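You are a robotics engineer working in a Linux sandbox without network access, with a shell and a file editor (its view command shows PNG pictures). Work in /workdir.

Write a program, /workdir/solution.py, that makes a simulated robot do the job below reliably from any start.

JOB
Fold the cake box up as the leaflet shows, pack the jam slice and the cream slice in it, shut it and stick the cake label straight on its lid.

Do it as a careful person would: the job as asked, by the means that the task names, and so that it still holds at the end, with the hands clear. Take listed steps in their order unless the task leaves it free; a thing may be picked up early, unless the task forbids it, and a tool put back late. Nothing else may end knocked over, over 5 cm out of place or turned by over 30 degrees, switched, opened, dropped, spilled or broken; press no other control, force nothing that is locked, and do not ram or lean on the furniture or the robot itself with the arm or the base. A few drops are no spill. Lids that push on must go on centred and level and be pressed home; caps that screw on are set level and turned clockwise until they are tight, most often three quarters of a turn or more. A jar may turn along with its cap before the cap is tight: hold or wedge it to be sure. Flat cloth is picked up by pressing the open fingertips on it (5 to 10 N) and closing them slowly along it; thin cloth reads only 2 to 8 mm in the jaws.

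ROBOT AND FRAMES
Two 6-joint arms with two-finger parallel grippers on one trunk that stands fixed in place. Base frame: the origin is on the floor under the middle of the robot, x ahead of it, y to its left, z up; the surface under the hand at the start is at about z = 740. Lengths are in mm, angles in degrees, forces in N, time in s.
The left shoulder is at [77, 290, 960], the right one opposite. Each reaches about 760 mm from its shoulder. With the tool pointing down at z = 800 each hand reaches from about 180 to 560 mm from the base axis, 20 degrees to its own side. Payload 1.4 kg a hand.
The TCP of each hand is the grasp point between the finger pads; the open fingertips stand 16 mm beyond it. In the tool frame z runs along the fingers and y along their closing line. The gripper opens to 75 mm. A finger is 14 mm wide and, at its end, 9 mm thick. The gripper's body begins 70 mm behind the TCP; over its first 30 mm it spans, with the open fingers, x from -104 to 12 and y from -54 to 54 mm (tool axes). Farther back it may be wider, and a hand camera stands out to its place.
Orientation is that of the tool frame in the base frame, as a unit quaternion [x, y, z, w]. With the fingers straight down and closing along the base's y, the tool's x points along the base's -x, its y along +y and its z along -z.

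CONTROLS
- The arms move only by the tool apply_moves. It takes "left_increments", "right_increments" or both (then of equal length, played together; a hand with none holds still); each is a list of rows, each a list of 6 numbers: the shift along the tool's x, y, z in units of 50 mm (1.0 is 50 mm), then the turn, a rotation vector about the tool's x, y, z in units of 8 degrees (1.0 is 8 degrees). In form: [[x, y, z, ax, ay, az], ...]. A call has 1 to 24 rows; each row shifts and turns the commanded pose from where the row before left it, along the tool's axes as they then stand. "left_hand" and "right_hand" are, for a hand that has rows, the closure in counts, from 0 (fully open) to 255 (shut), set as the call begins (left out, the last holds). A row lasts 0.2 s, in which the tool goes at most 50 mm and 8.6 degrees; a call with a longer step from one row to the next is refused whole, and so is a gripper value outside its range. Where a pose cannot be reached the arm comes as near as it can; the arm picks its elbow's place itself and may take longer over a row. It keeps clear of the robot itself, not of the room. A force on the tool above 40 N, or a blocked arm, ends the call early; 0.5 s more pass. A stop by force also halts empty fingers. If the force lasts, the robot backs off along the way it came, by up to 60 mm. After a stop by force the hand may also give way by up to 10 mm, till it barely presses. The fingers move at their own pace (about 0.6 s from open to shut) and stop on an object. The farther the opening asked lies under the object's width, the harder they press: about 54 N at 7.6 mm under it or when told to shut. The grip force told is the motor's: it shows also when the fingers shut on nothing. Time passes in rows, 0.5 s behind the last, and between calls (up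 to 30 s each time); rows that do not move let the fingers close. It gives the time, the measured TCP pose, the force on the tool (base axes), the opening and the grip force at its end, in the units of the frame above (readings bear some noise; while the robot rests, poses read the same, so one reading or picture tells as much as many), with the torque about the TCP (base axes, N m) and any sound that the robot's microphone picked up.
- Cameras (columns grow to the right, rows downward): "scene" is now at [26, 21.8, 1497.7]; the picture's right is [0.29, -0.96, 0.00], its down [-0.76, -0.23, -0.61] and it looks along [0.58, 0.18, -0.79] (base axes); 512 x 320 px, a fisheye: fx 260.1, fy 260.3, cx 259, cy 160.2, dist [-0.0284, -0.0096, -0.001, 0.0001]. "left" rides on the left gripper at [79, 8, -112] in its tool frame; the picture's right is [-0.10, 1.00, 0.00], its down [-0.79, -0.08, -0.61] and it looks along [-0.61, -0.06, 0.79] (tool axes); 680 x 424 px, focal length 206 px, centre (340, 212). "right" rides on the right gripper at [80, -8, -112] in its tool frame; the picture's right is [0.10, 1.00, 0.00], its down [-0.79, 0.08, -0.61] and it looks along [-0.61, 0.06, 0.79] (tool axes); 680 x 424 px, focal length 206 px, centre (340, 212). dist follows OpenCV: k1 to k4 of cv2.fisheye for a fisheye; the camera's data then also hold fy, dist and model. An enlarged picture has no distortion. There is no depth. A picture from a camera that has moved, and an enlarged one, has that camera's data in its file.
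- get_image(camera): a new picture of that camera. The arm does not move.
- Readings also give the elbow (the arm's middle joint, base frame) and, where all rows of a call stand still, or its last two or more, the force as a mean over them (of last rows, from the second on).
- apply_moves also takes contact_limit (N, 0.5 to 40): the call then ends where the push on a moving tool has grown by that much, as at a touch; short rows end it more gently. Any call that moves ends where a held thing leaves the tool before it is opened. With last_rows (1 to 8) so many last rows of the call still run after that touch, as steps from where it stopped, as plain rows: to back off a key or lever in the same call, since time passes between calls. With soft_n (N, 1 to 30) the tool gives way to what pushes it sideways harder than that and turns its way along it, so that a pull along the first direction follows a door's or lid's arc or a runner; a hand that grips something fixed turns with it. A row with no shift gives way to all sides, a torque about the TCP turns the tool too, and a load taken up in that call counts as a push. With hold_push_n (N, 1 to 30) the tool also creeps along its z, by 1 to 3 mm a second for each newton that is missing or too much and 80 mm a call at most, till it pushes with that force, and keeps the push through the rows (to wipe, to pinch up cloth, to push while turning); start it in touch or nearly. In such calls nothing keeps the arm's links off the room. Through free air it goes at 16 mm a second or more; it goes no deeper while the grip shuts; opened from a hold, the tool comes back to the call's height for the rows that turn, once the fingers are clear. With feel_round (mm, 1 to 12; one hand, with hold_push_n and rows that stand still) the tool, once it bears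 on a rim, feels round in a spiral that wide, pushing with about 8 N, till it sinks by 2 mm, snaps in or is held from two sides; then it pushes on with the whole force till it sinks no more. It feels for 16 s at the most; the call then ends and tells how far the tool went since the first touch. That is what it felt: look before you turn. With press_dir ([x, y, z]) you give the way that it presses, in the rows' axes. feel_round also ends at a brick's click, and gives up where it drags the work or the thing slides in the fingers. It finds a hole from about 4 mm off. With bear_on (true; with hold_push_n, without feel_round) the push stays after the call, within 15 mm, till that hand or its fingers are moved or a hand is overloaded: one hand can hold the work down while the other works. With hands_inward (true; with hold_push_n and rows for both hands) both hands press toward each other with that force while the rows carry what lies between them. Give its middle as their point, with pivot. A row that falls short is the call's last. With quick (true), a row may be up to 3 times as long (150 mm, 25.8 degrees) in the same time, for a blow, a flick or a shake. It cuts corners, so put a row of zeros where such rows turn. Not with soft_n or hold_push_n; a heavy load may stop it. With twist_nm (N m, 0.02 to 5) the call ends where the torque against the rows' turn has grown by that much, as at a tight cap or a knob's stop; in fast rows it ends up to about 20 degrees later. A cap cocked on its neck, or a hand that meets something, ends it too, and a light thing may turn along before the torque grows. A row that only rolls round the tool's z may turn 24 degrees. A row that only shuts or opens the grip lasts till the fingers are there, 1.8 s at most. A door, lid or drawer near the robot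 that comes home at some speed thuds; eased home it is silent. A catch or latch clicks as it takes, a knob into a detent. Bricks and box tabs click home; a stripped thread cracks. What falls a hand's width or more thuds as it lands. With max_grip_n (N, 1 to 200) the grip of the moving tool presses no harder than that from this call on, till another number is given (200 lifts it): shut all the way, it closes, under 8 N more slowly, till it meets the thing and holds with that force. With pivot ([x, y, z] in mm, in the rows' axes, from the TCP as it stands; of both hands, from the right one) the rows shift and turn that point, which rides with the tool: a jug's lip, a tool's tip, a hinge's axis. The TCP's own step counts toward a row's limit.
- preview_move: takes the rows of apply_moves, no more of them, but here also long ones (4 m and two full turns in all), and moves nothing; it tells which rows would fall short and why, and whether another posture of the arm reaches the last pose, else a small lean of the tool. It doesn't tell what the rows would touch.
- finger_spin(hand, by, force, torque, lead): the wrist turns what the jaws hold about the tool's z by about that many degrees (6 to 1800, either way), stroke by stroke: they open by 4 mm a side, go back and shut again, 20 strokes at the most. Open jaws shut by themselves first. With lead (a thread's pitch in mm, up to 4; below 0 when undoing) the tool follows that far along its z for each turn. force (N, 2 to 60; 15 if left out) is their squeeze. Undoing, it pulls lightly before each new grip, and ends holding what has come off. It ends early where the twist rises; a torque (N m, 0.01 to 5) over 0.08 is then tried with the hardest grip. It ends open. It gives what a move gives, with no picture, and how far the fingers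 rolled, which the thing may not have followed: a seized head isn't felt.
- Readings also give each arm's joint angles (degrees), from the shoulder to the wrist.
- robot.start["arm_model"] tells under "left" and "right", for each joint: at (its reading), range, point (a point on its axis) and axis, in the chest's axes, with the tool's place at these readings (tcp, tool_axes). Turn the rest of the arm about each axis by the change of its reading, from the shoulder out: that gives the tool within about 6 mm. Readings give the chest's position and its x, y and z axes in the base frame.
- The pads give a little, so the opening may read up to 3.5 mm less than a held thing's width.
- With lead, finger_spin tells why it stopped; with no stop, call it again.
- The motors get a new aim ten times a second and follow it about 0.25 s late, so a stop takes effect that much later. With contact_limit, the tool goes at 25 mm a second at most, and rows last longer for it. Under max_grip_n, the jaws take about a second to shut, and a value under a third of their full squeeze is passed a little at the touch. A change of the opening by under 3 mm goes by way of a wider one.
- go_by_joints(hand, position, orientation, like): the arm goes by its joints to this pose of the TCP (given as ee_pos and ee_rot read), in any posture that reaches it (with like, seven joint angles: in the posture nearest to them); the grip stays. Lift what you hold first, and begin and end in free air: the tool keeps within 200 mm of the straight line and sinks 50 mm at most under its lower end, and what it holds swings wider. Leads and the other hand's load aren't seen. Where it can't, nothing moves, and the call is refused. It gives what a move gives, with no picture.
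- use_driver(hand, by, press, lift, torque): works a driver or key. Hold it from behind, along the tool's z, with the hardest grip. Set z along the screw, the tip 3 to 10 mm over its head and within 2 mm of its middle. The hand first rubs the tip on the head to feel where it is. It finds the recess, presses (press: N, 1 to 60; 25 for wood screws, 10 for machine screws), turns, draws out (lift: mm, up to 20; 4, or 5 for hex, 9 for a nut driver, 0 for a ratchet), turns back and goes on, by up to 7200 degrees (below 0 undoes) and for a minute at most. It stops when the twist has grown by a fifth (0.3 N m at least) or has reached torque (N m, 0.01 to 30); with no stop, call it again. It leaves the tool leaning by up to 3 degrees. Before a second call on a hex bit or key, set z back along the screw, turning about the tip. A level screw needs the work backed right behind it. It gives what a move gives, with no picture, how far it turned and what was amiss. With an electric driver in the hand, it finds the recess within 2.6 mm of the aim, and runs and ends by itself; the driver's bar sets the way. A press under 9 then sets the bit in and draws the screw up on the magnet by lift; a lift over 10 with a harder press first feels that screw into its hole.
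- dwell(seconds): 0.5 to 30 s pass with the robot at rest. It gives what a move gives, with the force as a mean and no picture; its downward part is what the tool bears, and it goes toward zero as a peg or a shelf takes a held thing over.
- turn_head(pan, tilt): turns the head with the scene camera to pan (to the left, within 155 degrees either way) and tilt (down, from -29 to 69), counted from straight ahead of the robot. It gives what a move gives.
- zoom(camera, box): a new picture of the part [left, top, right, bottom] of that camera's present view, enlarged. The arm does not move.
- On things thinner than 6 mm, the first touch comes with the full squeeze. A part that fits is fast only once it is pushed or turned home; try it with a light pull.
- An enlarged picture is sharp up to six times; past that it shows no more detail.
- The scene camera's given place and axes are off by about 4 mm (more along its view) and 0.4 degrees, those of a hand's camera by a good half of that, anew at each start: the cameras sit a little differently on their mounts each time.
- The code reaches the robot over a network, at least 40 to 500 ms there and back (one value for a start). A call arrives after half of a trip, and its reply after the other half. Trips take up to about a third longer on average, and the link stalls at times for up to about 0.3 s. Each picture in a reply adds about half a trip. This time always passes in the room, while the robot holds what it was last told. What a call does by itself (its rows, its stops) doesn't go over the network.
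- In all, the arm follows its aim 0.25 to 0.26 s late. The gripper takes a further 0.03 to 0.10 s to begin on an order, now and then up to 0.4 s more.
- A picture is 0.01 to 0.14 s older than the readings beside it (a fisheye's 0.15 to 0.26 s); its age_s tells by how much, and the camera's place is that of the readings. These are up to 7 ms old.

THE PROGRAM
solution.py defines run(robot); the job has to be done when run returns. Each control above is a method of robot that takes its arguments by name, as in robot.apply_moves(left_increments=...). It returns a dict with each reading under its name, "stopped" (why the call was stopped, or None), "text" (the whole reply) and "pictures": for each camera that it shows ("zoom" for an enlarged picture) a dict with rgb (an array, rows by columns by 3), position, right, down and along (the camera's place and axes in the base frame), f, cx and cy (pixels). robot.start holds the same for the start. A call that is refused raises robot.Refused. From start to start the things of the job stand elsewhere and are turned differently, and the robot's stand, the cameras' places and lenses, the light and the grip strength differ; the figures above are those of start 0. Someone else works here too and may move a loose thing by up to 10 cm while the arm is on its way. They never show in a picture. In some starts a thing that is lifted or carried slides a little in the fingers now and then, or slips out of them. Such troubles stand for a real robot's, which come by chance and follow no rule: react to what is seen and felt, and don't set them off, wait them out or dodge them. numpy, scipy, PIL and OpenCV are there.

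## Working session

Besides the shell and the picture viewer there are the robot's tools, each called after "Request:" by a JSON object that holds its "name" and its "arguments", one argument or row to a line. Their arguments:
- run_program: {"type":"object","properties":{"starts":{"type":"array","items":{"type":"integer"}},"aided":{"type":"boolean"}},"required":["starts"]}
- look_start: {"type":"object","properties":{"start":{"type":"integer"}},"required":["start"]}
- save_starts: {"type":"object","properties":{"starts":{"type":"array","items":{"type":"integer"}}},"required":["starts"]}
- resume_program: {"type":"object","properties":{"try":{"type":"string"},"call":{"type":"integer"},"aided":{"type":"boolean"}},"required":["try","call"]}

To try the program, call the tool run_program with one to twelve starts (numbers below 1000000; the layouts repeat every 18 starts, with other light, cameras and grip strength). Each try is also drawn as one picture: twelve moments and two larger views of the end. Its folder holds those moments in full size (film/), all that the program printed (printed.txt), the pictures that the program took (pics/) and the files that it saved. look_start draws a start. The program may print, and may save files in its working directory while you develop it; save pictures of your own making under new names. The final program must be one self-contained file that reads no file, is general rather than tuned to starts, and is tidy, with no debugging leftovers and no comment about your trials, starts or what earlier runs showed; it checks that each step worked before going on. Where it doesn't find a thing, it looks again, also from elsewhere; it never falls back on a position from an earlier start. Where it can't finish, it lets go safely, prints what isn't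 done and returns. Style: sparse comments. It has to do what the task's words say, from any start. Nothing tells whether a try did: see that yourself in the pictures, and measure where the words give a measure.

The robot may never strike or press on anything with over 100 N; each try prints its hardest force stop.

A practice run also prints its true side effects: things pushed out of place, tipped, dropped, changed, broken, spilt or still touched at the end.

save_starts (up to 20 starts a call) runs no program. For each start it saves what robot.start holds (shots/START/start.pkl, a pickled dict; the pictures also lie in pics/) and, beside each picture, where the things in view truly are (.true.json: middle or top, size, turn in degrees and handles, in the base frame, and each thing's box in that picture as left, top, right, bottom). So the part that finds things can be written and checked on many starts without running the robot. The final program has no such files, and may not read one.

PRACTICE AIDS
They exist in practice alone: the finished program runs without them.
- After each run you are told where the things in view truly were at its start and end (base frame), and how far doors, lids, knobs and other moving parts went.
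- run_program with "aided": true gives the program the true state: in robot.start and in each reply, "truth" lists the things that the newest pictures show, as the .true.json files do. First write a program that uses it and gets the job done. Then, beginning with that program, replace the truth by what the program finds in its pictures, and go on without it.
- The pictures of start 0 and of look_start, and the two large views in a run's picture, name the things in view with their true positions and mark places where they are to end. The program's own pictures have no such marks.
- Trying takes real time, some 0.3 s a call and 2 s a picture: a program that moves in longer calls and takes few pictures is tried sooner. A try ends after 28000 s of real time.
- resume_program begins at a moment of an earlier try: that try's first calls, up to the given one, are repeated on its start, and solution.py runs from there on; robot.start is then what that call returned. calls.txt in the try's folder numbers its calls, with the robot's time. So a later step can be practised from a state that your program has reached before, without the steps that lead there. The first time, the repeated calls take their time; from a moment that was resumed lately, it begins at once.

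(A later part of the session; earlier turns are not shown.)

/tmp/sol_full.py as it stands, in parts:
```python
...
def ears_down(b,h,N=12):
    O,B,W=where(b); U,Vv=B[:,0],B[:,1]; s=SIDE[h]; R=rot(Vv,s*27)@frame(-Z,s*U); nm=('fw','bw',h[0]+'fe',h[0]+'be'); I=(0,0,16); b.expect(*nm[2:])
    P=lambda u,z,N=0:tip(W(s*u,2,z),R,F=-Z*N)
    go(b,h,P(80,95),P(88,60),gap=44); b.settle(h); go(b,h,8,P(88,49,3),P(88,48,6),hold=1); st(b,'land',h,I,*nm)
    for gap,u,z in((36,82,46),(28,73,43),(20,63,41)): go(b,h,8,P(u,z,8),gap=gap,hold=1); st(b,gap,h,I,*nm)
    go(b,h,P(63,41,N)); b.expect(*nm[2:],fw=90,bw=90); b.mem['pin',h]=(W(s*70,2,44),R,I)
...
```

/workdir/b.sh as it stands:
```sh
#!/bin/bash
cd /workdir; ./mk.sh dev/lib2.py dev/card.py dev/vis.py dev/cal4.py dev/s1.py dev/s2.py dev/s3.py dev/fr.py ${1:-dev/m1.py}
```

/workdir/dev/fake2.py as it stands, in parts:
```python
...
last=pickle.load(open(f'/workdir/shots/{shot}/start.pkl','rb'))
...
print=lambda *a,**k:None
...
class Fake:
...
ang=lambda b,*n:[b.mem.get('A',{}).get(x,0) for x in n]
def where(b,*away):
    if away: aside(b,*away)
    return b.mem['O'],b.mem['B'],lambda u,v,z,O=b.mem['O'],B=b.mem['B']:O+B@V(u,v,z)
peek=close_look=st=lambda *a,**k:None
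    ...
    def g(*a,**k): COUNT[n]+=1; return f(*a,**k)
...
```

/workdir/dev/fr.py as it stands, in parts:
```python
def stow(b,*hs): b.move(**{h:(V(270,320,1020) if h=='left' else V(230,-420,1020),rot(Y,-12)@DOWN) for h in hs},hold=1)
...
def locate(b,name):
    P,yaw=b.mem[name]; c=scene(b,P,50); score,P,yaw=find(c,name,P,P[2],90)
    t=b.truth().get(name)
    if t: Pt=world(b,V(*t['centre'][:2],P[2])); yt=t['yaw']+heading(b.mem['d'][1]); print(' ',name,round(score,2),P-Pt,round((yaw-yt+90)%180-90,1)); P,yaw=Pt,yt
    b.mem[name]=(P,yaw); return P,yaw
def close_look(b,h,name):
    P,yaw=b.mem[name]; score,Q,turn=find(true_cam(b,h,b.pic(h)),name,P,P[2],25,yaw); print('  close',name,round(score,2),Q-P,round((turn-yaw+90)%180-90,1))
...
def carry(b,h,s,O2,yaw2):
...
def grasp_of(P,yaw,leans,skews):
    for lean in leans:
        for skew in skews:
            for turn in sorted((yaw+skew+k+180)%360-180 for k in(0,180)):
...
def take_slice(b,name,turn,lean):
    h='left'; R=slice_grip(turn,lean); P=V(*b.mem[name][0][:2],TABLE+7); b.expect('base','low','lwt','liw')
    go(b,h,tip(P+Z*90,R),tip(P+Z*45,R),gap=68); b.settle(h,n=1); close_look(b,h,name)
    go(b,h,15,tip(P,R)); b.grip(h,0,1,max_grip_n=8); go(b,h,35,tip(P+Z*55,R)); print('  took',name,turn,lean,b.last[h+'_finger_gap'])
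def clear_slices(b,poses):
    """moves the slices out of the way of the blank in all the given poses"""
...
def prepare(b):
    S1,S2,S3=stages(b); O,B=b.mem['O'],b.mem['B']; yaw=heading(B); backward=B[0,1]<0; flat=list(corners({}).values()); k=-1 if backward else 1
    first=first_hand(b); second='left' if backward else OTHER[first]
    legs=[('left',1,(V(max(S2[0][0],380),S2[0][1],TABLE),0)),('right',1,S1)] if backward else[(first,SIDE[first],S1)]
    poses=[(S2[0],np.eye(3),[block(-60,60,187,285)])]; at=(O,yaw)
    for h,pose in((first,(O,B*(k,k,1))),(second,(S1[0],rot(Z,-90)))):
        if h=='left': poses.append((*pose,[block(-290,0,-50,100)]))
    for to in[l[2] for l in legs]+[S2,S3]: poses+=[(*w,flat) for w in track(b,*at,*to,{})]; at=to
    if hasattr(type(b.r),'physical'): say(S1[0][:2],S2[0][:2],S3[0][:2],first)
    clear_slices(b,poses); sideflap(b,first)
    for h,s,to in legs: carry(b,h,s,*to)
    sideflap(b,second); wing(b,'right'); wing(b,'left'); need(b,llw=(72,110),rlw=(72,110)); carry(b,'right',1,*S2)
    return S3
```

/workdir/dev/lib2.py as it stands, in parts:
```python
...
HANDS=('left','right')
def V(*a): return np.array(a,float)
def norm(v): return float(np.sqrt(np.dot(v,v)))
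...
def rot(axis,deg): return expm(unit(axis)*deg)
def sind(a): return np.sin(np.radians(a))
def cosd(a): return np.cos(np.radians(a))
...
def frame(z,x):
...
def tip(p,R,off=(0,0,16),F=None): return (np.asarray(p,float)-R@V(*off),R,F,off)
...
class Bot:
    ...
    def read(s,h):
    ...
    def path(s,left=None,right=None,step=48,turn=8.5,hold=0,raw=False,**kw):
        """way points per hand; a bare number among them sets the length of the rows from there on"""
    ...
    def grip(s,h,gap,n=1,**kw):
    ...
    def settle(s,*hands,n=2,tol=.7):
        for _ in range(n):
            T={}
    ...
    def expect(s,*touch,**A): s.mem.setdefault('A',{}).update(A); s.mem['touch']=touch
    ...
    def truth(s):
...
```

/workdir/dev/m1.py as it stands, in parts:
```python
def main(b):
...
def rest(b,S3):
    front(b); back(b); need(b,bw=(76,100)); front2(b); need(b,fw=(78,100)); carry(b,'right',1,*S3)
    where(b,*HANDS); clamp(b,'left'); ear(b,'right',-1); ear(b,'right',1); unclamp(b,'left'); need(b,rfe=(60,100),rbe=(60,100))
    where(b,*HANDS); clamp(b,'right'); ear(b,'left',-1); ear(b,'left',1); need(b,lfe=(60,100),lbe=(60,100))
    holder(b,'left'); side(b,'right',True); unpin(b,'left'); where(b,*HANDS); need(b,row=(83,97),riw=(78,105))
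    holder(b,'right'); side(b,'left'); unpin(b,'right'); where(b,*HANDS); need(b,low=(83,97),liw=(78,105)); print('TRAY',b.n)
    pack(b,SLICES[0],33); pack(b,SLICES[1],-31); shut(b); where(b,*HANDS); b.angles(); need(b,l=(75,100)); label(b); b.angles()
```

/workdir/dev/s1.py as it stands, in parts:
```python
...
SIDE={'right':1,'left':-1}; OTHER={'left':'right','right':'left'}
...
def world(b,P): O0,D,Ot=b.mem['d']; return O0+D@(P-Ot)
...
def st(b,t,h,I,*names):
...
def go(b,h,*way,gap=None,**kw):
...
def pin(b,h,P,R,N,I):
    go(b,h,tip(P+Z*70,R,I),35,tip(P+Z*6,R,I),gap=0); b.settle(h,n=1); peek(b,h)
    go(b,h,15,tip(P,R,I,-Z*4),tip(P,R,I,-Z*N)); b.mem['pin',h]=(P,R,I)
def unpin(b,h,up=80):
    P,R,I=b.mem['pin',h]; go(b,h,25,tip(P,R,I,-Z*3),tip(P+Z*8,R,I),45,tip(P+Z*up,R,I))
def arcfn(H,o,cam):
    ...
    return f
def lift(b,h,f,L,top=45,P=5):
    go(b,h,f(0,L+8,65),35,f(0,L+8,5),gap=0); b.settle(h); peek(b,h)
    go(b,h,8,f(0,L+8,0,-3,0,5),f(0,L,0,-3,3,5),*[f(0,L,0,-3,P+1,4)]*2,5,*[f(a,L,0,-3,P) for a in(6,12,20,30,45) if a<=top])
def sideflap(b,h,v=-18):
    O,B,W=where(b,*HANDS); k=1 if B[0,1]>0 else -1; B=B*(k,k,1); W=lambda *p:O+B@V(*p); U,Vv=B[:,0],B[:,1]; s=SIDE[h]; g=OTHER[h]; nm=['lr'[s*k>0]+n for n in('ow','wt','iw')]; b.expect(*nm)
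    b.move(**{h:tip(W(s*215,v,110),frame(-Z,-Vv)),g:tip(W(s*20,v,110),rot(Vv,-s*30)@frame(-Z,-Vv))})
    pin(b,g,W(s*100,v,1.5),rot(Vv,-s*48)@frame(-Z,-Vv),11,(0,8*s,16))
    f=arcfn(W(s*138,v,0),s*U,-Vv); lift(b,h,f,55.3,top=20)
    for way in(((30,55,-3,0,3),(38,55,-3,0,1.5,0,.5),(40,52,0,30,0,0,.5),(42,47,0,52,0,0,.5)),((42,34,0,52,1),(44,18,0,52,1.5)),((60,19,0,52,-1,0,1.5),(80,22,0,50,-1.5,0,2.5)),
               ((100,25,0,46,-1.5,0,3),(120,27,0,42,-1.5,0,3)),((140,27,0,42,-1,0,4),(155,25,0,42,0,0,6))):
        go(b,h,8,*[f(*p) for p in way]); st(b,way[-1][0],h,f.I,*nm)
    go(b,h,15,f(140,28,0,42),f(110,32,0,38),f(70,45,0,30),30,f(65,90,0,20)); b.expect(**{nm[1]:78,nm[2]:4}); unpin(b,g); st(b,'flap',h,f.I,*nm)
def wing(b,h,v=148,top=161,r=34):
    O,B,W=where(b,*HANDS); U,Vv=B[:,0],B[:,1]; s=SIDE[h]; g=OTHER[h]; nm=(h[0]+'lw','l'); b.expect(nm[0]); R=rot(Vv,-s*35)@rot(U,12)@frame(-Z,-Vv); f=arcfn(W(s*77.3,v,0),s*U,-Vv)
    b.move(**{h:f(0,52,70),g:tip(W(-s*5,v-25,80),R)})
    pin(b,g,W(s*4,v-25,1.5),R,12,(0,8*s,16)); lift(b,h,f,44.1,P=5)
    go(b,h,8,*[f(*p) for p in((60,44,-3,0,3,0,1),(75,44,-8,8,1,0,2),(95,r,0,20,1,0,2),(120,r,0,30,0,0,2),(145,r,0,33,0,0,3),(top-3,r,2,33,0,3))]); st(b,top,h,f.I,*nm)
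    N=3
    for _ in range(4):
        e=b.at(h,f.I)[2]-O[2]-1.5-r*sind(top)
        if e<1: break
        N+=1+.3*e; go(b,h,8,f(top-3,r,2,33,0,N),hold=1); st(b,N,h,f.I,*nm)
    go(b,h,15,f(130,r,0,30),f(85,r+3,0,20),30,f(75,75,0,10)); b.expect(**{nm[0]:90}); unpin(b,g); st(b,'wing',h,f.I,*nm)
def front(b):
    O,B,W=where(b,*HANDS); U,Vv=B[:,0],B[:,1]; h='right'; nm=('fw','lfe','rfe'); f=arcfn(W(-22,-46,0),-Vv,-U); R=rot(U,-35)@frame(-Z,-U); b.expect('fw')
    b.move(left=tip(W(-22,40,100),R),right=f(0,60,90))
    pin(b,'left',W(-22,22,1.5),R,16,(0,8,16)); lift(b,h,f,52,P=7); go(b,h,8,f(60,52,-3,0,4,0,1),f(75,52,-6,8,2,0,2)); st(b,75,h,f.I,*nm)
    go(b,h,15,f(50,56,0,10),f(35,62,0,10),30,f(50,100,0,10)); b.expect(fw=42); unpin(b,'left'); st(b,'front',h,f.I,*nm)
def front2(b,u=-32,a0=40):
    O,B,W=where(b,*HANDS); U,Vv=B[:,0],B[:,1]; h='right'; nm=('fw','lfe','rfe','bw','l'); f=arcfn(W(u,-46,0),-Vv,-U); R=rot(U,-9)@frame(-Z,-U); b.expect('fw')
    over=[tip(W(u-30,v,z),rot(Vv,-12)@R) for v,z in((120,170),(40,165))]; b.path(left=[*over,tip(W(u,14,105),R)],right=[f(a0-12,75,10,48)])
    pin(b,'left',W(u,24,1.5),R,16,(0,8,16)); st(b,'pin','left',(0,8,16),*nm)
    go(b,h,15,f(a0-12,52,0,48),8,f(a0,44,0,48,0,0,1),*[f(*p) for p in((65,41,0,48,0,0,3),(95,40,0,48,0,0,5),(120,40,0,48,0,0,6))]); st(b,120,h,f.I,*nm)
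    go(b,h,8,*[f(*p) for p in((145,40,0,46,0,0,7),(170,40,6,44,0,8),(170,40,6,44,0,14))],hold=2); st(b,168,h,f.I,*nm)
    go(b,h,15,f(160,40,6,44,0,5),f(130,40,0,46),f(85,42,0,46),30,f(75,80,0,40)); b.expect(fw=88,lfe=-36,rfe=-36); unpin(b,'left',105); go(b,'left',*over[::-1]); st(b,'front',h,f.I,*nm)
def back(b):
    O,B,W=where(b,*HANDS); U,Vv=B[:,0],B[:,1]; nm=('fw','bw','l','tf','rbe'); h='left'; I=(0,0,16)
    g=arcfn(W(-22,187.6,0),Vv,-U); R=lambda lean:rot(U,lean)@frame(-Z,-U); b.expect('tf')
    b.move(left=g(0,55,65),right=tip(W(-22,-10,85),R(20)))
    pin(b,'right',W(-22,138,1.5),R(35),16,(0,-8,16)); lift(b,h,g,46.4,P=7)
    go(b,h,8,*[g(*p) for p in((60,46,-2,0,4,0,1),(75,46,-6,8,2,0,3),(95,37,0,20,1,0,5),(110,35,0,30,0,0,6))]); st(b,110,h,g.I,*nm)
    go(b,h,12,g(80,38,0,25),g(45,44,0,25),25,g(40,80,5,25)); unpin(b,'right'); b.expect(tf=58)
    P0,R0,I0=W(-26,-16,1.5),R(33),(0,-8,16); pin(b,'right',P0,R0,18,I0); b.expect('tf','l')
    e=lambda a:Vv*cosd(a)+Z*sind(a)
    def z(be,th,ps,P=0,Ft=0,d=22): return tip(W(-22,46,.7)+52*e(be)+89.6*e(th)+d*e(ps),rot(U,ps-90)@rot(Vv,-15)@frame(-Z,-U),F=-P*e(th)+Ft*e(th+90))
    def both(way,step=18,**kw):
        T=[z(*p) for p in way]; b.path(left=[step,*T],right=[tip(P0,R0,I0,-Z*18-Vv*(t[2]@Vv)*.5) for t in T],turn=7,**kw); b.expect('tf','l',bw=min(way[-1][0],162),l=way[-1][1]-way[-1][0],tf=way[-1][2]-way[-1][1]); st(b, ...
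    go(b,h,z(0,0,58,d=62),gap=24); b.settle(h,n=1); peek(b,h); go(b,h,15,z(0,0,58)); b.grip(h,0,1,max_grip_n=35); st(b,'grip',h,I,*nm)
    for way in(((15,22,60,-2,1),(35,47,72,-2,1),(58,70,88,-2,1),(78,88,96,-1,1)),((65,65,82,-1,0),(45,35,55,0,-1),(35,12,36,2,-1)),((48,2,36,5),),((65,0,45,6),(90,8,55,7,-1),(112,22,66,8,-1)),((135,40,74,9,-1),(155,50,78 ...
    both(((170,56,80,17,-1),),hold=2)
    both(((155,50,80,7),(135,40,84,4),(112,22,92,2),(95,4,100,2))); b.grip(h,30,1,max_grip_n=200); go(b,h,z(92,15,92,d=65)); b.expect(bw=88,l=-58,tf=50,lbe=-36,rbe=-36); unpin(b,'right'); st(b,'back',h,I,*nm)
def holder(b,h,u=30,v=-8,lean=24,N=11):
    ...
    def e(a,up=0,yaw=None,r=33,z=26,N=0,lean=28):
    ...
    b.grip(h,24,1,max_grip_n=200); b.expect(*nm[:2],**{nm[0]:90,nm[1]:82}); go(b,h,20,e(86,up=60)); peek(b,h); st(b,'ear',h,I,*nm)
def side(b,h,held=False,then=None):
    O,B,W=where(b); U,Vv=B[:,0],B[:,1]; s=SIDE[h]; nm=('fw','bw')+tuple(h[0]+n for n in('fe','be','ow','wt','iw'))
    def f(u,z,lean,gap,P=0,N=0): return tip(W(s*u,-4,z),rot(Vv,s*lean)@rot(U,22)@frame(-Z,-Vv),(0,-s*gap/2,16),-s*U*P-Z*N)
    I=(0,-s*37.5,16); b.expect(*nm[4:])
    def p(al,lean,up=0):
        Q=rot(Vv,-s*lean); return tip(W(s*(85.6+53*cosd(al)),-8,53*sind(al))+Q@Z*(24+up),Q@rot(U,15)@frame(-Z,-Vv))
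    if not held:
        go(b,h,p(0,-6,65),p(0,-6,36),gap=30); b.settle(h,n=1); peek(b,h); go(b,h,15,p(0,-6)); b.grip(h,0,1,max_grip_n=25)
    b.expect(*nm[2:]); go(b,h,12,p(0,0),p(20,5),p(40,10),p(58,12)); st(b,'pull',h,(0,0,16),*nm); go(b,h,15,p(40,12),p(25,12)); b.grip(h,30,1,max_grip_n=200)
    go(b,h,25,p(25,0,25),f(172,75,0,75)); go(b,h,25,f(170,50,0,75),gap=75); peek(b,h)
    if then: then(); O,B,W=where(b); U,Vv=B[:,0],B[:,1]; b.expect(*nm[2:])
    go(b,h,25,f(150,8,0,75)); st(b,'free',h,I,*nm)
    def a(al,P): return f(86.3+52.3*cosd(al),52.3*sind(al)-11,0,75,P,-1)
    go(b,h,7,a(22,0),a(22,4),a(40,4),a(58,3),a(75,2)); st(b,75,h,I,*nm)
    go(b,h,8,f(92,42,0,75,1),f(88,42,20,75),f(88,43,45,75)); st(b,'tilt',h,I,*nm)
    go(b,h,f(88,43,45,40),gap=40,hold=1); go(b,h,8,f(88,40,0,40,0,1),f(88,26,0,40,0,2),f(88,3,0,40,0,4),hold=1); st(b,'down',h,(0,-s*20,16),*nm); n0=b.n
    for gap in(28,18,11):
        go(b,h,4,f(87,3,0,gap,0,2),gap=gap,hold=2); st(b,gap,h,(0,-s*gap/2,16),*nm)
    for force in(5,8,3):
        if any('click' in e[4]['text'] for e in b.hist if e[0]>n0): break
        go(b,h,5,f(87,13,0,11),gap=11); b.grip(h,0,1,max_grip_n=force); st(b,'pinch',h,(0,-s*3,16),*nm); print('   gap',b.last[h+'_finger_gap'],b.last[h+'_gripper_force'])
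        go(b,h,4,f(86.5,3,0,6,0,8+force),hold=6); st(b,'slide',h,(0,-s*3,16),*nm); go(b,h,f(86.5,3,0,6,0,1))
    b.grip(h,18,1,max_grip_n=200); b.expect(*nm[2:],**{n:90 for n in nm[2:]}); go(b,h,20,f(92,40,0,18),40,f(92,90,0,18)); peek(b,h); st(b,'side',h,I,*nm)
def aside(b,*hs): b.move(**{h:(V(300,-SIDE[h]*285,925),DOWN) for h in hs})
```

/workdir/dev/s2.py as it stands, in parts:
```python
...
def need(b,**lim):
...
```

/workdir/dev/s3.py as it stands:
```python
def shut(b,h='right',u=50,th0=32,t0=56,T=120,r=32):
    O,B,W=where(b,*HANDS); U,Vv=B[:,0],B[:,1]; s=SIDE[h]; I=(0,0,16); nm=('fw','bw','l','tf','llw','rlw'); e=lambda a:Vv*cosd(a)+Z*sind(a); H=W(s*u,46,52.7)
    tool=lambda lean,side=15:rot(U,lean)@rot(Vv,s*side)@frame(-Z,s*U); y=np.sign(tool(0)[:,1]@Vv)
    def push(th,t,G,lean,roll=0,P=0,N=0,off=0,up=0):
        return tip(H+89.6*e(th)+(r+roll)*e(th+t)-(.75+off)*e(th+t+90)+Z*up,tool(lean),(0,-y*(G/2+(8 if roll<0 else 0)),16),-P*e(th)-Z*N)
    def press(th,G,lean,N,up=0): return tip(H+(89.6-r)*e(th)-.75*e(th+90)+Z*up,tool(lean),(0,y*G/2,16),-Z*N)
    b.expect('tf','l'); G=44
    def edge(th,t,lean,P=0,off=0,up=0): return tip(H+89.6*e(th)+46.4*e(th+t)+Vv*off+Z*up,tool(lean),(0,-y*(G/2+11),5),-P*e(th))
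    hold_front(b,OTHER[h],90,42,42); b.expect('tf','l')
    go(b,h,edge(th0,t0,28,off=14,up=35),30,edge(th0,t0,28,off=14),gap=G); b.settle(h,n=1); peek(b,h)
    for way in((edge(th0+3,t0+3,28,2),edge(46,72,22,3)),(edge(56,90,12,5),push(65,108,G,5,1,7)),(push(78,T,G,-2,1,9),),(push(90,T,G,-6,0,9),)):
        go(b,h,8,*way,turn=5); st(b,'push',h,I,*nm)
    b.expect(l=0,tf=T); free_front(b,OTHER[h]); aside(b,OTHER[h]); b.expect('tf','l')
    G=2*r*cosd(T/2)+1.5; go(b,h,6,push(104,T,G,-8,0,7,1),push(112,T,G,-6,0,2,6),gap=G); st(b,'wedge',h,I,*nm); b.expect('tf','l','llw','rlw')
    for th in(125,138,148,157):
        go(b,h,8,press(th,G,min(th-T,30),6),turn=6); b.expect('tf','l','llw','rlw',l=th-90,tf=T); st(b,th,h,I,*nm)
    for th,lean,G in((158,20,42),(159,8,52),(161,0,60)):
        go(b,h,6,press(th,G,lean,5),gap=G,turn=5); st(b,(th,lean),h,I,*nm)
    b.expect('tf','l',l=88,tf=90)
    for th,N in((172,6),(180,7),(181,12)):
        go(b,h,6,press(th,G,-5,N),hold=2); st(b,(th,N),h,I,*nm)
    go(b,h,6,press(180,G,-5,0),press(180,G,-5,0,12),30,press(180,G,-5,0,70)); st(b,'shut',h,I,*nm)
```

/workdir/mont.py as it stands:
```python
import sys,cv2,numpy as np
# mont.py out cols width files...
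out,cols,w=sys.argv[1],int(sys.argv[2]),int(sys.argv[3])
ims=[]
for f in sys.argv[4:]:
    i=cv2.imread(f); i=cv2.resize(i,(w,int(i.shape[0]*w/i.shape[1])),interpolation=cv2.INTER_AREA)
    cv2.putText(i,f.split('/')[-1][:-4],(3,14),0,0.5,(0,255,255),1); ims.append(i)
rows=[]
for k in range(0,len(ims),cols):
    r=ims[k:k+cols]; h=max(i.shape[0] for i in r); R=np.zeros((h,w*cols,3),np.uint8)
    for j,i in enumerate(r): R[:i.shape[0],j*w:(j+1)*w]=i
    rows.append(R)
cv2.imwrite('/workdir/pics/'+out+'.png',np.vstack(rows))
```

```bash
cd /workdir && grep -A9 "def ears_down" runs/062*/solution.py | cut -c1-300; head -22 runs/062*/printed.txt | cut -c1-140; cd runs/073_start0/pics; python3 /workdir/mont.py m 3 520 246_zoom.png 285_zoom.png 319_zoom.png 399_zoom.png 443_zoom.png 396_left.png
```

```text
def ears_down(b,h,N=12):
    O,B,W=where(b); U,Vv=B[:,0],B[:,1]; s=SIDE[h]; R=rot(Vv,s*27)@frame(-Z,s*U); nm=('fw','bw',h[0]+'fe',h[0]+'be'); I=(0,0,16); b.expect(*nm[2:])
    P=lambda u,z,N=0:tip(W(s*u,2,z),R,F=-Z*N)
    go(b,h,P(80,95),P(88,60),gap=44); b.settle(h); go(b,h,8,P(88,49,3),P(88,48,6),hold=1); st(b,'land',h,I,*nm)
    for gap,u,z in((36,82,46),(28,73,43),(20,63,41)): go(b,h,8,P(u,z,8),gap=gap,hold=1); st(b,gap,h,I,*nm)
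    go(b,h,P(63,41,N)); b.expect(*nm[2:],fw=90,bw=90); b.mem['pin',h]=(W(s*70,2,44),R,I)
def main(b):
    holder(b,'left'); side(b,'right',True,lambda:(unpin(b,'left'),ears_down(b,'left'))); unpin(b,'left'); aside(b,'left'); resync(b,*HANDS); need(b,row=(85,95),riw=(80,100))
    holder(b,'right',u=38); side(b,'left'); unpin(b,'right'); aside(b,'left'); resync(b,*HANDS); need(b,low=(85,95),liw=(80,100)); print('TRAY',b.n)
    lid(b)
176 300 pull fw=77 bw=70 rfe=77 rbe=75 row=52 rwt=49 riw=1 | 380 -4 -89.0  [112 -10  68] [-2  2  0]
185 313 land fw=77? bw=70? lfe=76 lbe=73 | 381 -5 -89.0 2 [-93  -5  48] [ 2  3 -8]
186 315 36 fw=77? bw=70? lfe=75 lbe=70 | 381 -5 -89.0  [-92  -7  45] [  4   1 -10]
187 316 28 fw=77? bw=70? lfe=78 lbe=72 | 381 -5 -89.0  [-90  -6  43] [  7   4 -12]
188 317 20 fw=77? bw=70? lfe=97 lbe=89 | 381 -5 -89.0  [-81  -6  42] [  5   3 -13]
190 319 free fw=77? bw=70? rfe=75 rbe=74 row=21 rwt=74 riw=5 | 381 -5 -89.0  [149  -5  10] [ 1 -1 -2]
191 322 75 fw=84 bw=70? rfe=87 rbe=88 row=74 rwt=76 riw=5 | 381 -5 -89.0  [97  0 42] [-2  2  0]
192 324 tilt fw=84? bw=70? rfe=88 rbe=89 row=83 rwt=76 riw=5 | 381 -5 -89.0  [90 -4 41] [ 1 -1  0]
194 328 down fw=90 bw=70? rfe=89 rbe=89 row=88 rwt=70 riw=78 | 380 0 -91.0  [87 -8  3] [ 0  1 -5]
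195 330 28 fw=90? bw=70? rfe=89 rbe=89 row=89 rwt=88 riw=80 | 380 1 -91.0  [88 -8  4] [ 1  0 -3]
196 331 18 fw=91 bw=70? rfe=89 rbe=89 row=89 rwt=87 riw=81 | 380 1 -90.0  [80 -6  4] [ 3  0 -2]
197 332 11 fw=92 bw=70? rfe=89 rbe=89 row=90 rwt=73 riw=105 | 380 3 -90.0  [80 -6  4] [ 3 -1 -2]
198 334 firm fw=92 bw=70? rfe=89 rbe=89 row=90 rwt=74 riw=107 | 380 2 -90.0  [78 -5  4] [ 4 -1 -2]
   gap 5.9 25.9
200 337 side fw=91 bw=70? rfe=89 rbe=89 row=90 rwt=88 riw=92 | 381 3 -89.0  [119  -7  86] [ 2 -1  2]
  [201] ['heard: click']
212 354 pull fw=86 bw=91? lfe=85 lbe=83 low=56 lwt=48 liw=-2 | 380 -2 -88.0  [-111   -9   68] [2 2 1]
217 359 free fw=86 bw=91? lfe=77 lbe=74 low=24 lwt=76 liw=0 | 380 -2 -88.0  [-154   -5    7] [6 4 0]
218 363 75 fw=85 bw=91? lfe=89 lbe=88 low=85 lwt=76 liw=0 | 380 -2 -88.0  [-90   2  42] [2 2 1]
219 365 tilt fw=85 bw=91? lfe=89 lbe=89 low=86 lwt=76 liw=0 | 380 -2 -88.0  [-91  -3  41] [-1 -3 -1]
221 369 down fw=85 bw=91? lfe=89 lbe=89 low=89 lwt=96 liw=46 | 380 -2 -88.0  [-88  -7   3] [ 1  1 -5]
222 371 28 fw=85 bw=91? lfe=90 lbe=91 low=90 lwt=97 liw=59 | 380 -2 -89.0  [-87  -6   4] [ 2  3 -3]
```

View /workdir/pics/m.png

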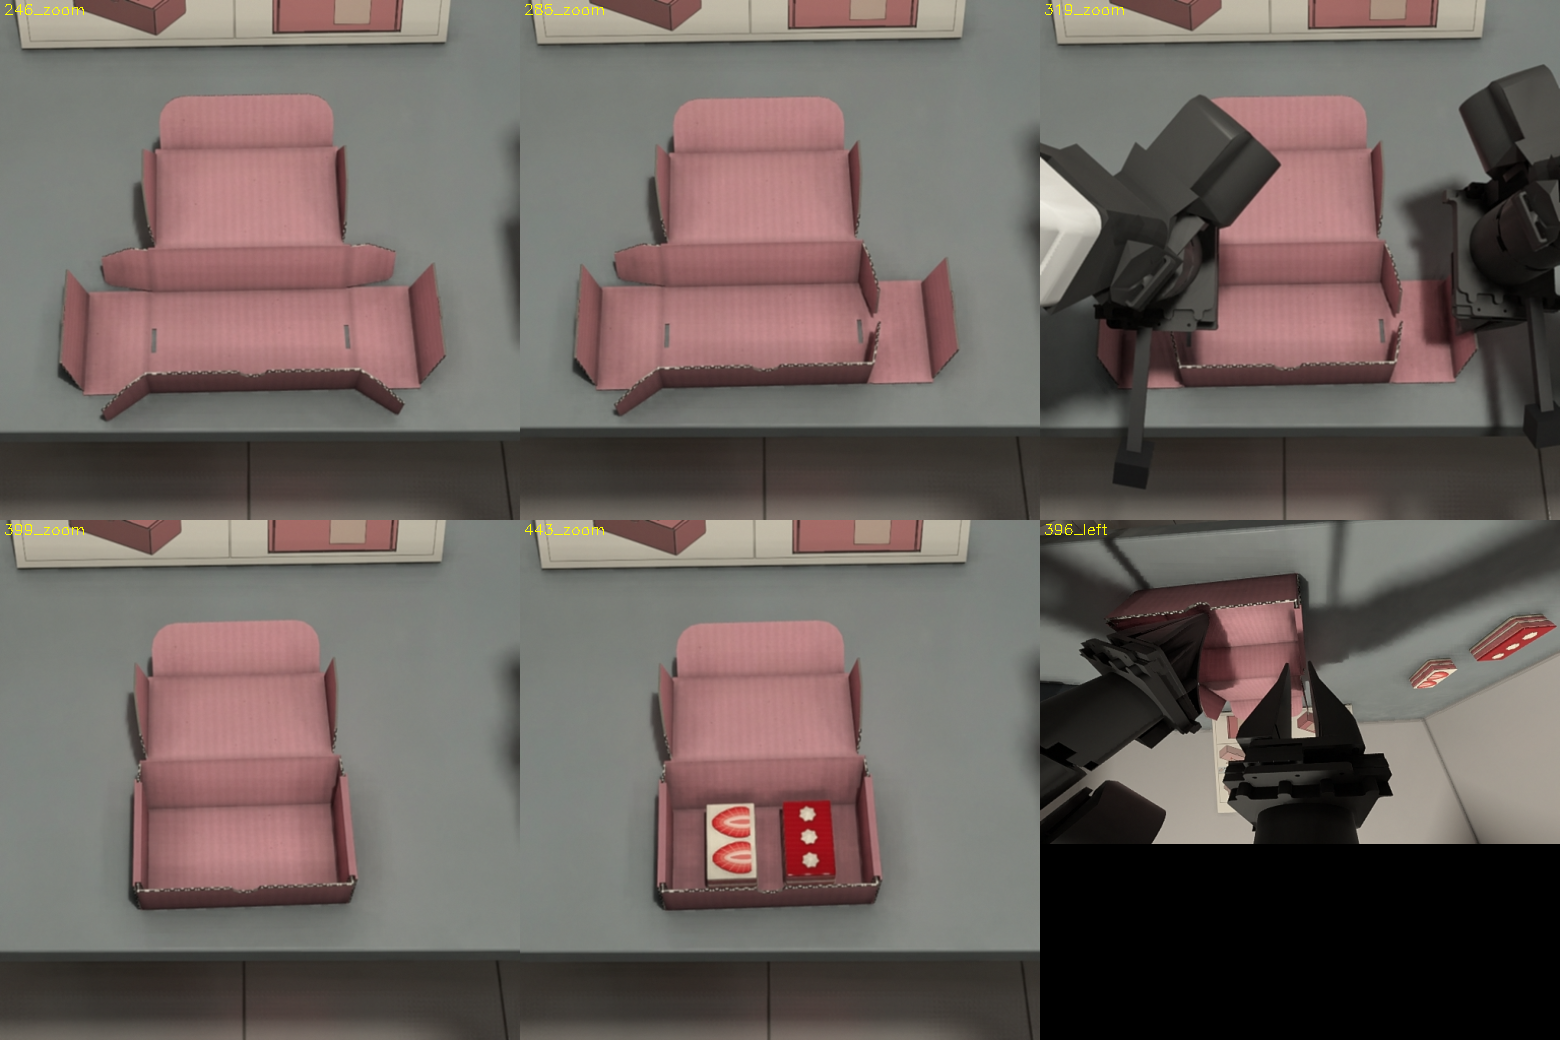

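```bash
cd /workdir && python3 - <<'E'
import re
s=open('dev/s1.py').read()
def sub(a,b):
    global s
    assert s.count(a)==1,(a,s.count(a)); s=s.replace(a,b)
sub("b.mem['pin',h]=(P,R,I)\ndef unpin(b,h,up=80):\n    P,R,I=b.mem['pin',h];","b.mem['pin',h]=(P,R,I,N)\ndef unpin(b,h,up=80):\n    P,R,I,_=b.mem['pin',h];")
a=s.index('def lift('); z=s.index('def sideflap')
s=s[:a]+'''def against(b,h,*way,share=.6,**kw):
    """one hand works while the other, pinning the card, pushes back"""
    P,R,I,N=b.mem['pin',OTHER[h]]
    return b.path(**{h:way,OTHER[h]:[tip(P,R,I,-Z*N-w[2]*(share,share,0)) for w in way if not np.isscalar(w)]},**kw)
def lift(b,h,f,L,*then,P=7):
    go(b,h,f(0,L+8,65),35,f(0,L+8,5),gap=0); b.settle(h); peek(b,h)
    against(b,h,8,f(0,L+8,0,-3,0,5),f(0,L,0,-3,3,5),*[f(0,L,0,-3,P+1,4)]*2,5,f(6,L,0,-3,P),f(12,L,0,-1,P),8,f(20,L,0,7,P),f(30,L,0,18,P),*[f(*p) for p in then],turn=6)
'''+s[z:]
sub("""lift(b,h,f,55.3,top=20)
    for way in(((30,55,-3,0,3),(38,55,-3,0,1.5,0,.5),(40,52,0,30,0,0,.5),(42,47,0,52,0,0,.5)),((42,34""","""lift(b,h,f,55.3,(38,55,0,32,5),(42,50,0,52,2,0,.5)); st(b,'lift',h,f.I,*nm)
    for way in(((42,34""")
sub("""lift(b,h,f,44.1,P=5)
    go(b,h,8,*[f(*p) for p in((60,44,-3,0,3,0,1),(75,44,-8,8,1,0,2),(95,r,0,20,1,0,2),(120""","""lift(b,h,f,44.1,(45,44,0,22,5),(60,43,-3,24,4,0,1),(75,41,-6,24,2,0,2),(95,r,0,24,1,0,2),P=6); st(b,95,h,f.I,*nm)
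    go(b,h,8,*[f(*p) for p in((120""")
sub("lift(b,h,f,52,P=7); go(b,h,8,f(60,52,-3,0,4,0,1),f(75,52,-6,8,2,0,2)); st","lift(b,h,f,52,(45,52,0,22,6),(60,51,-3,24,4,0,2),(75,49,-6,24,2,0,4)); st")
sub("go(b,h,15,f(50,56,0,10),f(35,62,0,10),30,f(50,100,0,10))","go(b,h,15,f(50,54,0,24),f(32,64,0,20),30,f(50,100,0,10))")
sub("def front2(b,u=-32,a0=40):\n    O,B,W=where(b,*HANDS);","def front2(b,u=-32):\n    O,B,W=where(b,*HANDS); a0=max(ang(b,'fw')[0],25);")
sub("""lift(b,h,g,46.4,P=7)
    go(b,h,8,*[g(*p) for p in((60,46,-2,0,4,0,1),(75,46,-6,8,2,0,3),(95,37,0,20,1,0,5),(110,35,0,30,0,0,6))]);""","""lift(b,h,g,46.4,(45,46,0,22,6),(60,45,-2,24,4,0,1),(75,43,-6,24,2,0,3),(95,37,0,24,1,0,5),(110,35,0,30,0,0,6));""")
sub("both(((170,56,80,17,-1),),hold=2)","both(((165,56,76,14,0),),hold=2)")
sub("(95,4,100,2))); b.grip(h,30,1,max_grip_n=200); go(b,h,z(92,15,92,d=65));","(95,0,100,2))); both(((92,20,100),(90,45,100,0,1))); b.grip(h,30,1,max_grip_n=200); go(b,h,z(90,40,95,d=65));")
a=s.index('def side(b'); z=s.index('def aside')
s=s[:a]+'''def ears_down(b,h):
    """presses on the two ears of one end, which stands both long walls upright"""
    O,B,W=where(b); U,Vv=B[:,0],B[:,1]; s=SIDE[h]; R=rot(Vv,s*24)@frame(-Z,s*U); nm=('fw','bw',h[0]+'fe',h[0]+'be'); I=(0,0,16); b.expect(*nm[2:])
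    P=lambda z,N=0,v=2:tip(W(s*88.5,v,z),R,F=-Z*N)
    go(b,h,P(100),P(62),gap=48); b.settle(h); peek(b,h); go(b,h,8,P(49,3),P(48,6),hold=1); st(b,'land',h,I,*nm)
    for gap,z in((40,46),(32,44)): go(b,h,8,P(z,8,1),gap=gap,hold=1)
    st(b,'upright',h,I,*nm); b.expect(*nm[2:],fw=90,bw=90); b.mem['pin',h]=(W(s*88.5,1,46),R,I,8)
def side(b,h,first=False):
    O,B,W=where(b); U,Vv=B[:,0],B[:,1]; s=SIDE[h]; nm=('fw','bw')+tuple(h[0]+n for n in('fe','be','ow','wt','iw'))
    def f(u,z,lean,gap,P=0,N=0): return tip(W(s*u,-4,z),rot(Vv,s*lean)@rot(U,22)@frame(-Z,-Vv),(0,-s*gap/2,16),-s*U*P-Z*N)
    I=(0,-s*37.5,16); b.expect(*nm[4:])
    def p(al,lean,up=0):
        Q=rot(Vv,-s*lean); return tip(W(s*(85.6+53*cosd(al)),-8,53*sind(al))+Q@Z*(24+up),Q@rot(U,15)@frame(-Z,-Vv))
    if not first:
        go(b,h,p(0,-6,65),p(0,-6,36),gap=30); b.settle(h,n=1); peek(b,h); go(b,h,15,p(0,-6)); b.grip(h,0,1,max_grip_n=25)
    b.expect(*nm[2:]); go(b,h,12,p(0,0),p(20,5),p(40,10),p(58,12)); st(b,'pull',h,(0,0,16),*nm); go(b,h,15,p(40,12),p(25,12)); b.grip(h,30,1,max_grip_n=200)
    go(b,h,25,p(25,0,25),f(172,75,0,75)); go(b,h,25,f(170,50,0,75),gap=75); peek(b,h)
    go(b,h,25,f(150,8,0,75)); st(b,'free',h,I,*nm)
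    def a(al,P): return f(86.3+52.3*cosd(al),52.3*sind(al)-11,0,75,P,-1)
    go(b,h,7,a(22,0),a(22,4),a(40,4),a(58,3),a(75,2)); st(b,75,h,I,*nm)
    go(b,h,8,f(92,42,0,75,1),f(88,42,20,75),f(88,43,45,75)); st(b,'tilt',h,I,*nm)
    go(b,h,f(88,43,45,40),gap=40,hold=1); go(b,h,8,f(88,40,0,40,0,1),f(88,26,0,40,0,2),f(88,3,0,40,0,4),f(88,2,0,40,0,7),hold=1); st(b,'down',h,(0,-s*20,16),*nm)
    if first: unpin(b,OTHER[h],100); ears_down(b,OTHER[h]); b.expect(*nm[2:])
    for gap in(28,18,11):
        go(b,h,4,f(87,3,0,gap,0,2),gap=gap,hold=2); st(b,gap,h,(0,-s*gap/2,16),*nm)
    n0=b.n-3
    for force in(5,8,3):
        go(b,h,5,f(87,13,0,11),gap=11); b.grip(h,0,1,max_grip_n=force); st(b,'pinch',h,(0,-s*3,16),*nm); print('   gap',b.last[h+'_finger_gap'],b.last[h+'_gripper_force'])
        go(b,h,4,f(86.5,3,0,6,0,8+force),hold=6); st(b,'slide',h,(0,-s*3,16),*nm); go(b,h,f(86.5,3,0,6,0,1))
        if any('click' in e[4]['text'] for e in b.hist if e[0]>n0): break
    b.grip(h,18,1,max_grip_n=200); b.expect(*nm[2:],**{n:90 for n in nm[2:]}); go(b,h,20,f(92,40,0,18),40,f(92,90,0,18)); peek(b,h); st(b,'side',h,I,*nm)
'''+s[z:]
open('dev/s1.py','w').write(s)
s=open('dev/s3.py').read()
sub("def shut(b,h='right',u=50,th0=32,t0=56,T=120,r=32):\n    O,B,W=where(b,*HANDS);","def shut(b,h='right',u=50,T=120,r=32):\n    O,B,W=where(b,*HANDS); bw,l,t0=ang(b,'bw','l','tf'); th0=bw+l;")
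sub("go(b,h,edge(th0,t0,28,off=14,up=35),30,edge(th0,t0,28,off=14),gap=G)","d=52*(e(bw)-Z); go(b,h,edge(th0,t0,28,off=14+d@Vv,up=35),30,edge(th0,t0,28,off=14+d@Vv,up=d[2]),gap=G)")
sub("((edge(th0+3,t0+3,28,2),edge(46,72,22,3)),","((edge(th0+3,t0+3,28,2),edge((th0+56)/2+2,(t0+90)/2,22,3)),")
open('dev/s3.py','w').write(s)
s=open('dev/m1.py').read()
sub("need(b,bw=(76,100))","need(b,bw=(65,100))")
open('dev/m1.py','w').write(s)
s=open('dev/fr.py').read()
sub("clear_slices(b,poses); sideflap(b,first)","clear_slices(b,poses); sideflap(b,first); need(b,**{'r' if backward else first[0]:0 for _ in()})") if 0 else None
sub("    for h,s,to in legs: carry(b,h,s,*to)\n    sideflap(b,second); wing","    where(b,*HANDS); need(b,**{('r' if backward else first[0])+'wt':(55,100)})\n    for h,s,to in legs: carry(b,h,s,*to)\n    sideflap(b,second); wing")
sub("""    go(b,h,tip(P+Z*90,R),tip(P+Z*45,R),gap=68); b.settle(h,n=1); close_look(b,h,name)
""","""    go(b,h,tip(P+Z*90,R),tip(P+Z*45,R),gap=68); b.settle(h,n=1); close_look(b,h,name); t=b.truth().get(name)
    if not hasattr(type(b.r),'physical') and(not t or norm((world(b,V(*t['centre']))-P)[:2])>8): print('MOVED'); go(b,h,tip(P+Z*90,R)); stow(b,h); P,yaw=locate(b,name); return take_slice(b,name,*grasp_of(P,yaw,(lean,15,25,35,45),(0,15,-15)))
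""")
open('dev/fr.py','w').write(s)
E
./b.sh && (timeout 500 python3 dev/fake2.py 0 all > /tmp/d0.txt 2>&1 & timeout 500 python3 dev/fake2.py 7 > /tmp/d7.txt 2>&1; wait; cut -c1-420 /tmp/d0.txt /tmp/d7.txt)
```

```text
[345. -10.] [355. -70.] [360. -10.] right
jam slice [343. 174. 767.] -146 grip 34 0 to [410. 375. 747.] 0 room 95
cream slice [386. 272. 767.] -6 grip -6 0 to [505. 330. 747.] 0 room 78
sideflap 1 | right deck 12,1,cam,L398;
back 0 | r>bw 2,up9,0,L440;
front2 0 | l>bw 0,up52,0,L422; l>l 0,up56,0,L422;
ear 1 | r>rfe 0,up25,0,L457;
ear 2 | r>riw 2,up40,0,L457; r>l -1,up21,3,L461;
ear 3 | l>lfe 0,up25,0,L457;
ear 4 | l>liw 2,up40,0,L457; l>l -1,up21,3,L461;
holder 1 | l>llw 2,up92,0,L443;
side 1 | l>llw 2,up92,0,L485;
holder 2 | r>rlw 2,up92,0,L443;
main 0 | r>rlw 2,up92,0,L0;
shut 0 | l>llw -3,up92,0,L523;
label 0 | P right feeder 0,0,fing,L621;
dry run done
[345.   -4.9] [355.  -69.9] [354. -10.] left
cream slice [286. 151. 767.] -1 grip -1 0 to [400. 360. 747.] 0 room 75
jam slice [387. 147. 767.] -86 grip -86 0 to [505. 335. 747.] 0 room 78
sideflap 1 | left LEAN -18,L398;
carry 1 | left LEAN -12,L583;
dry run done
```

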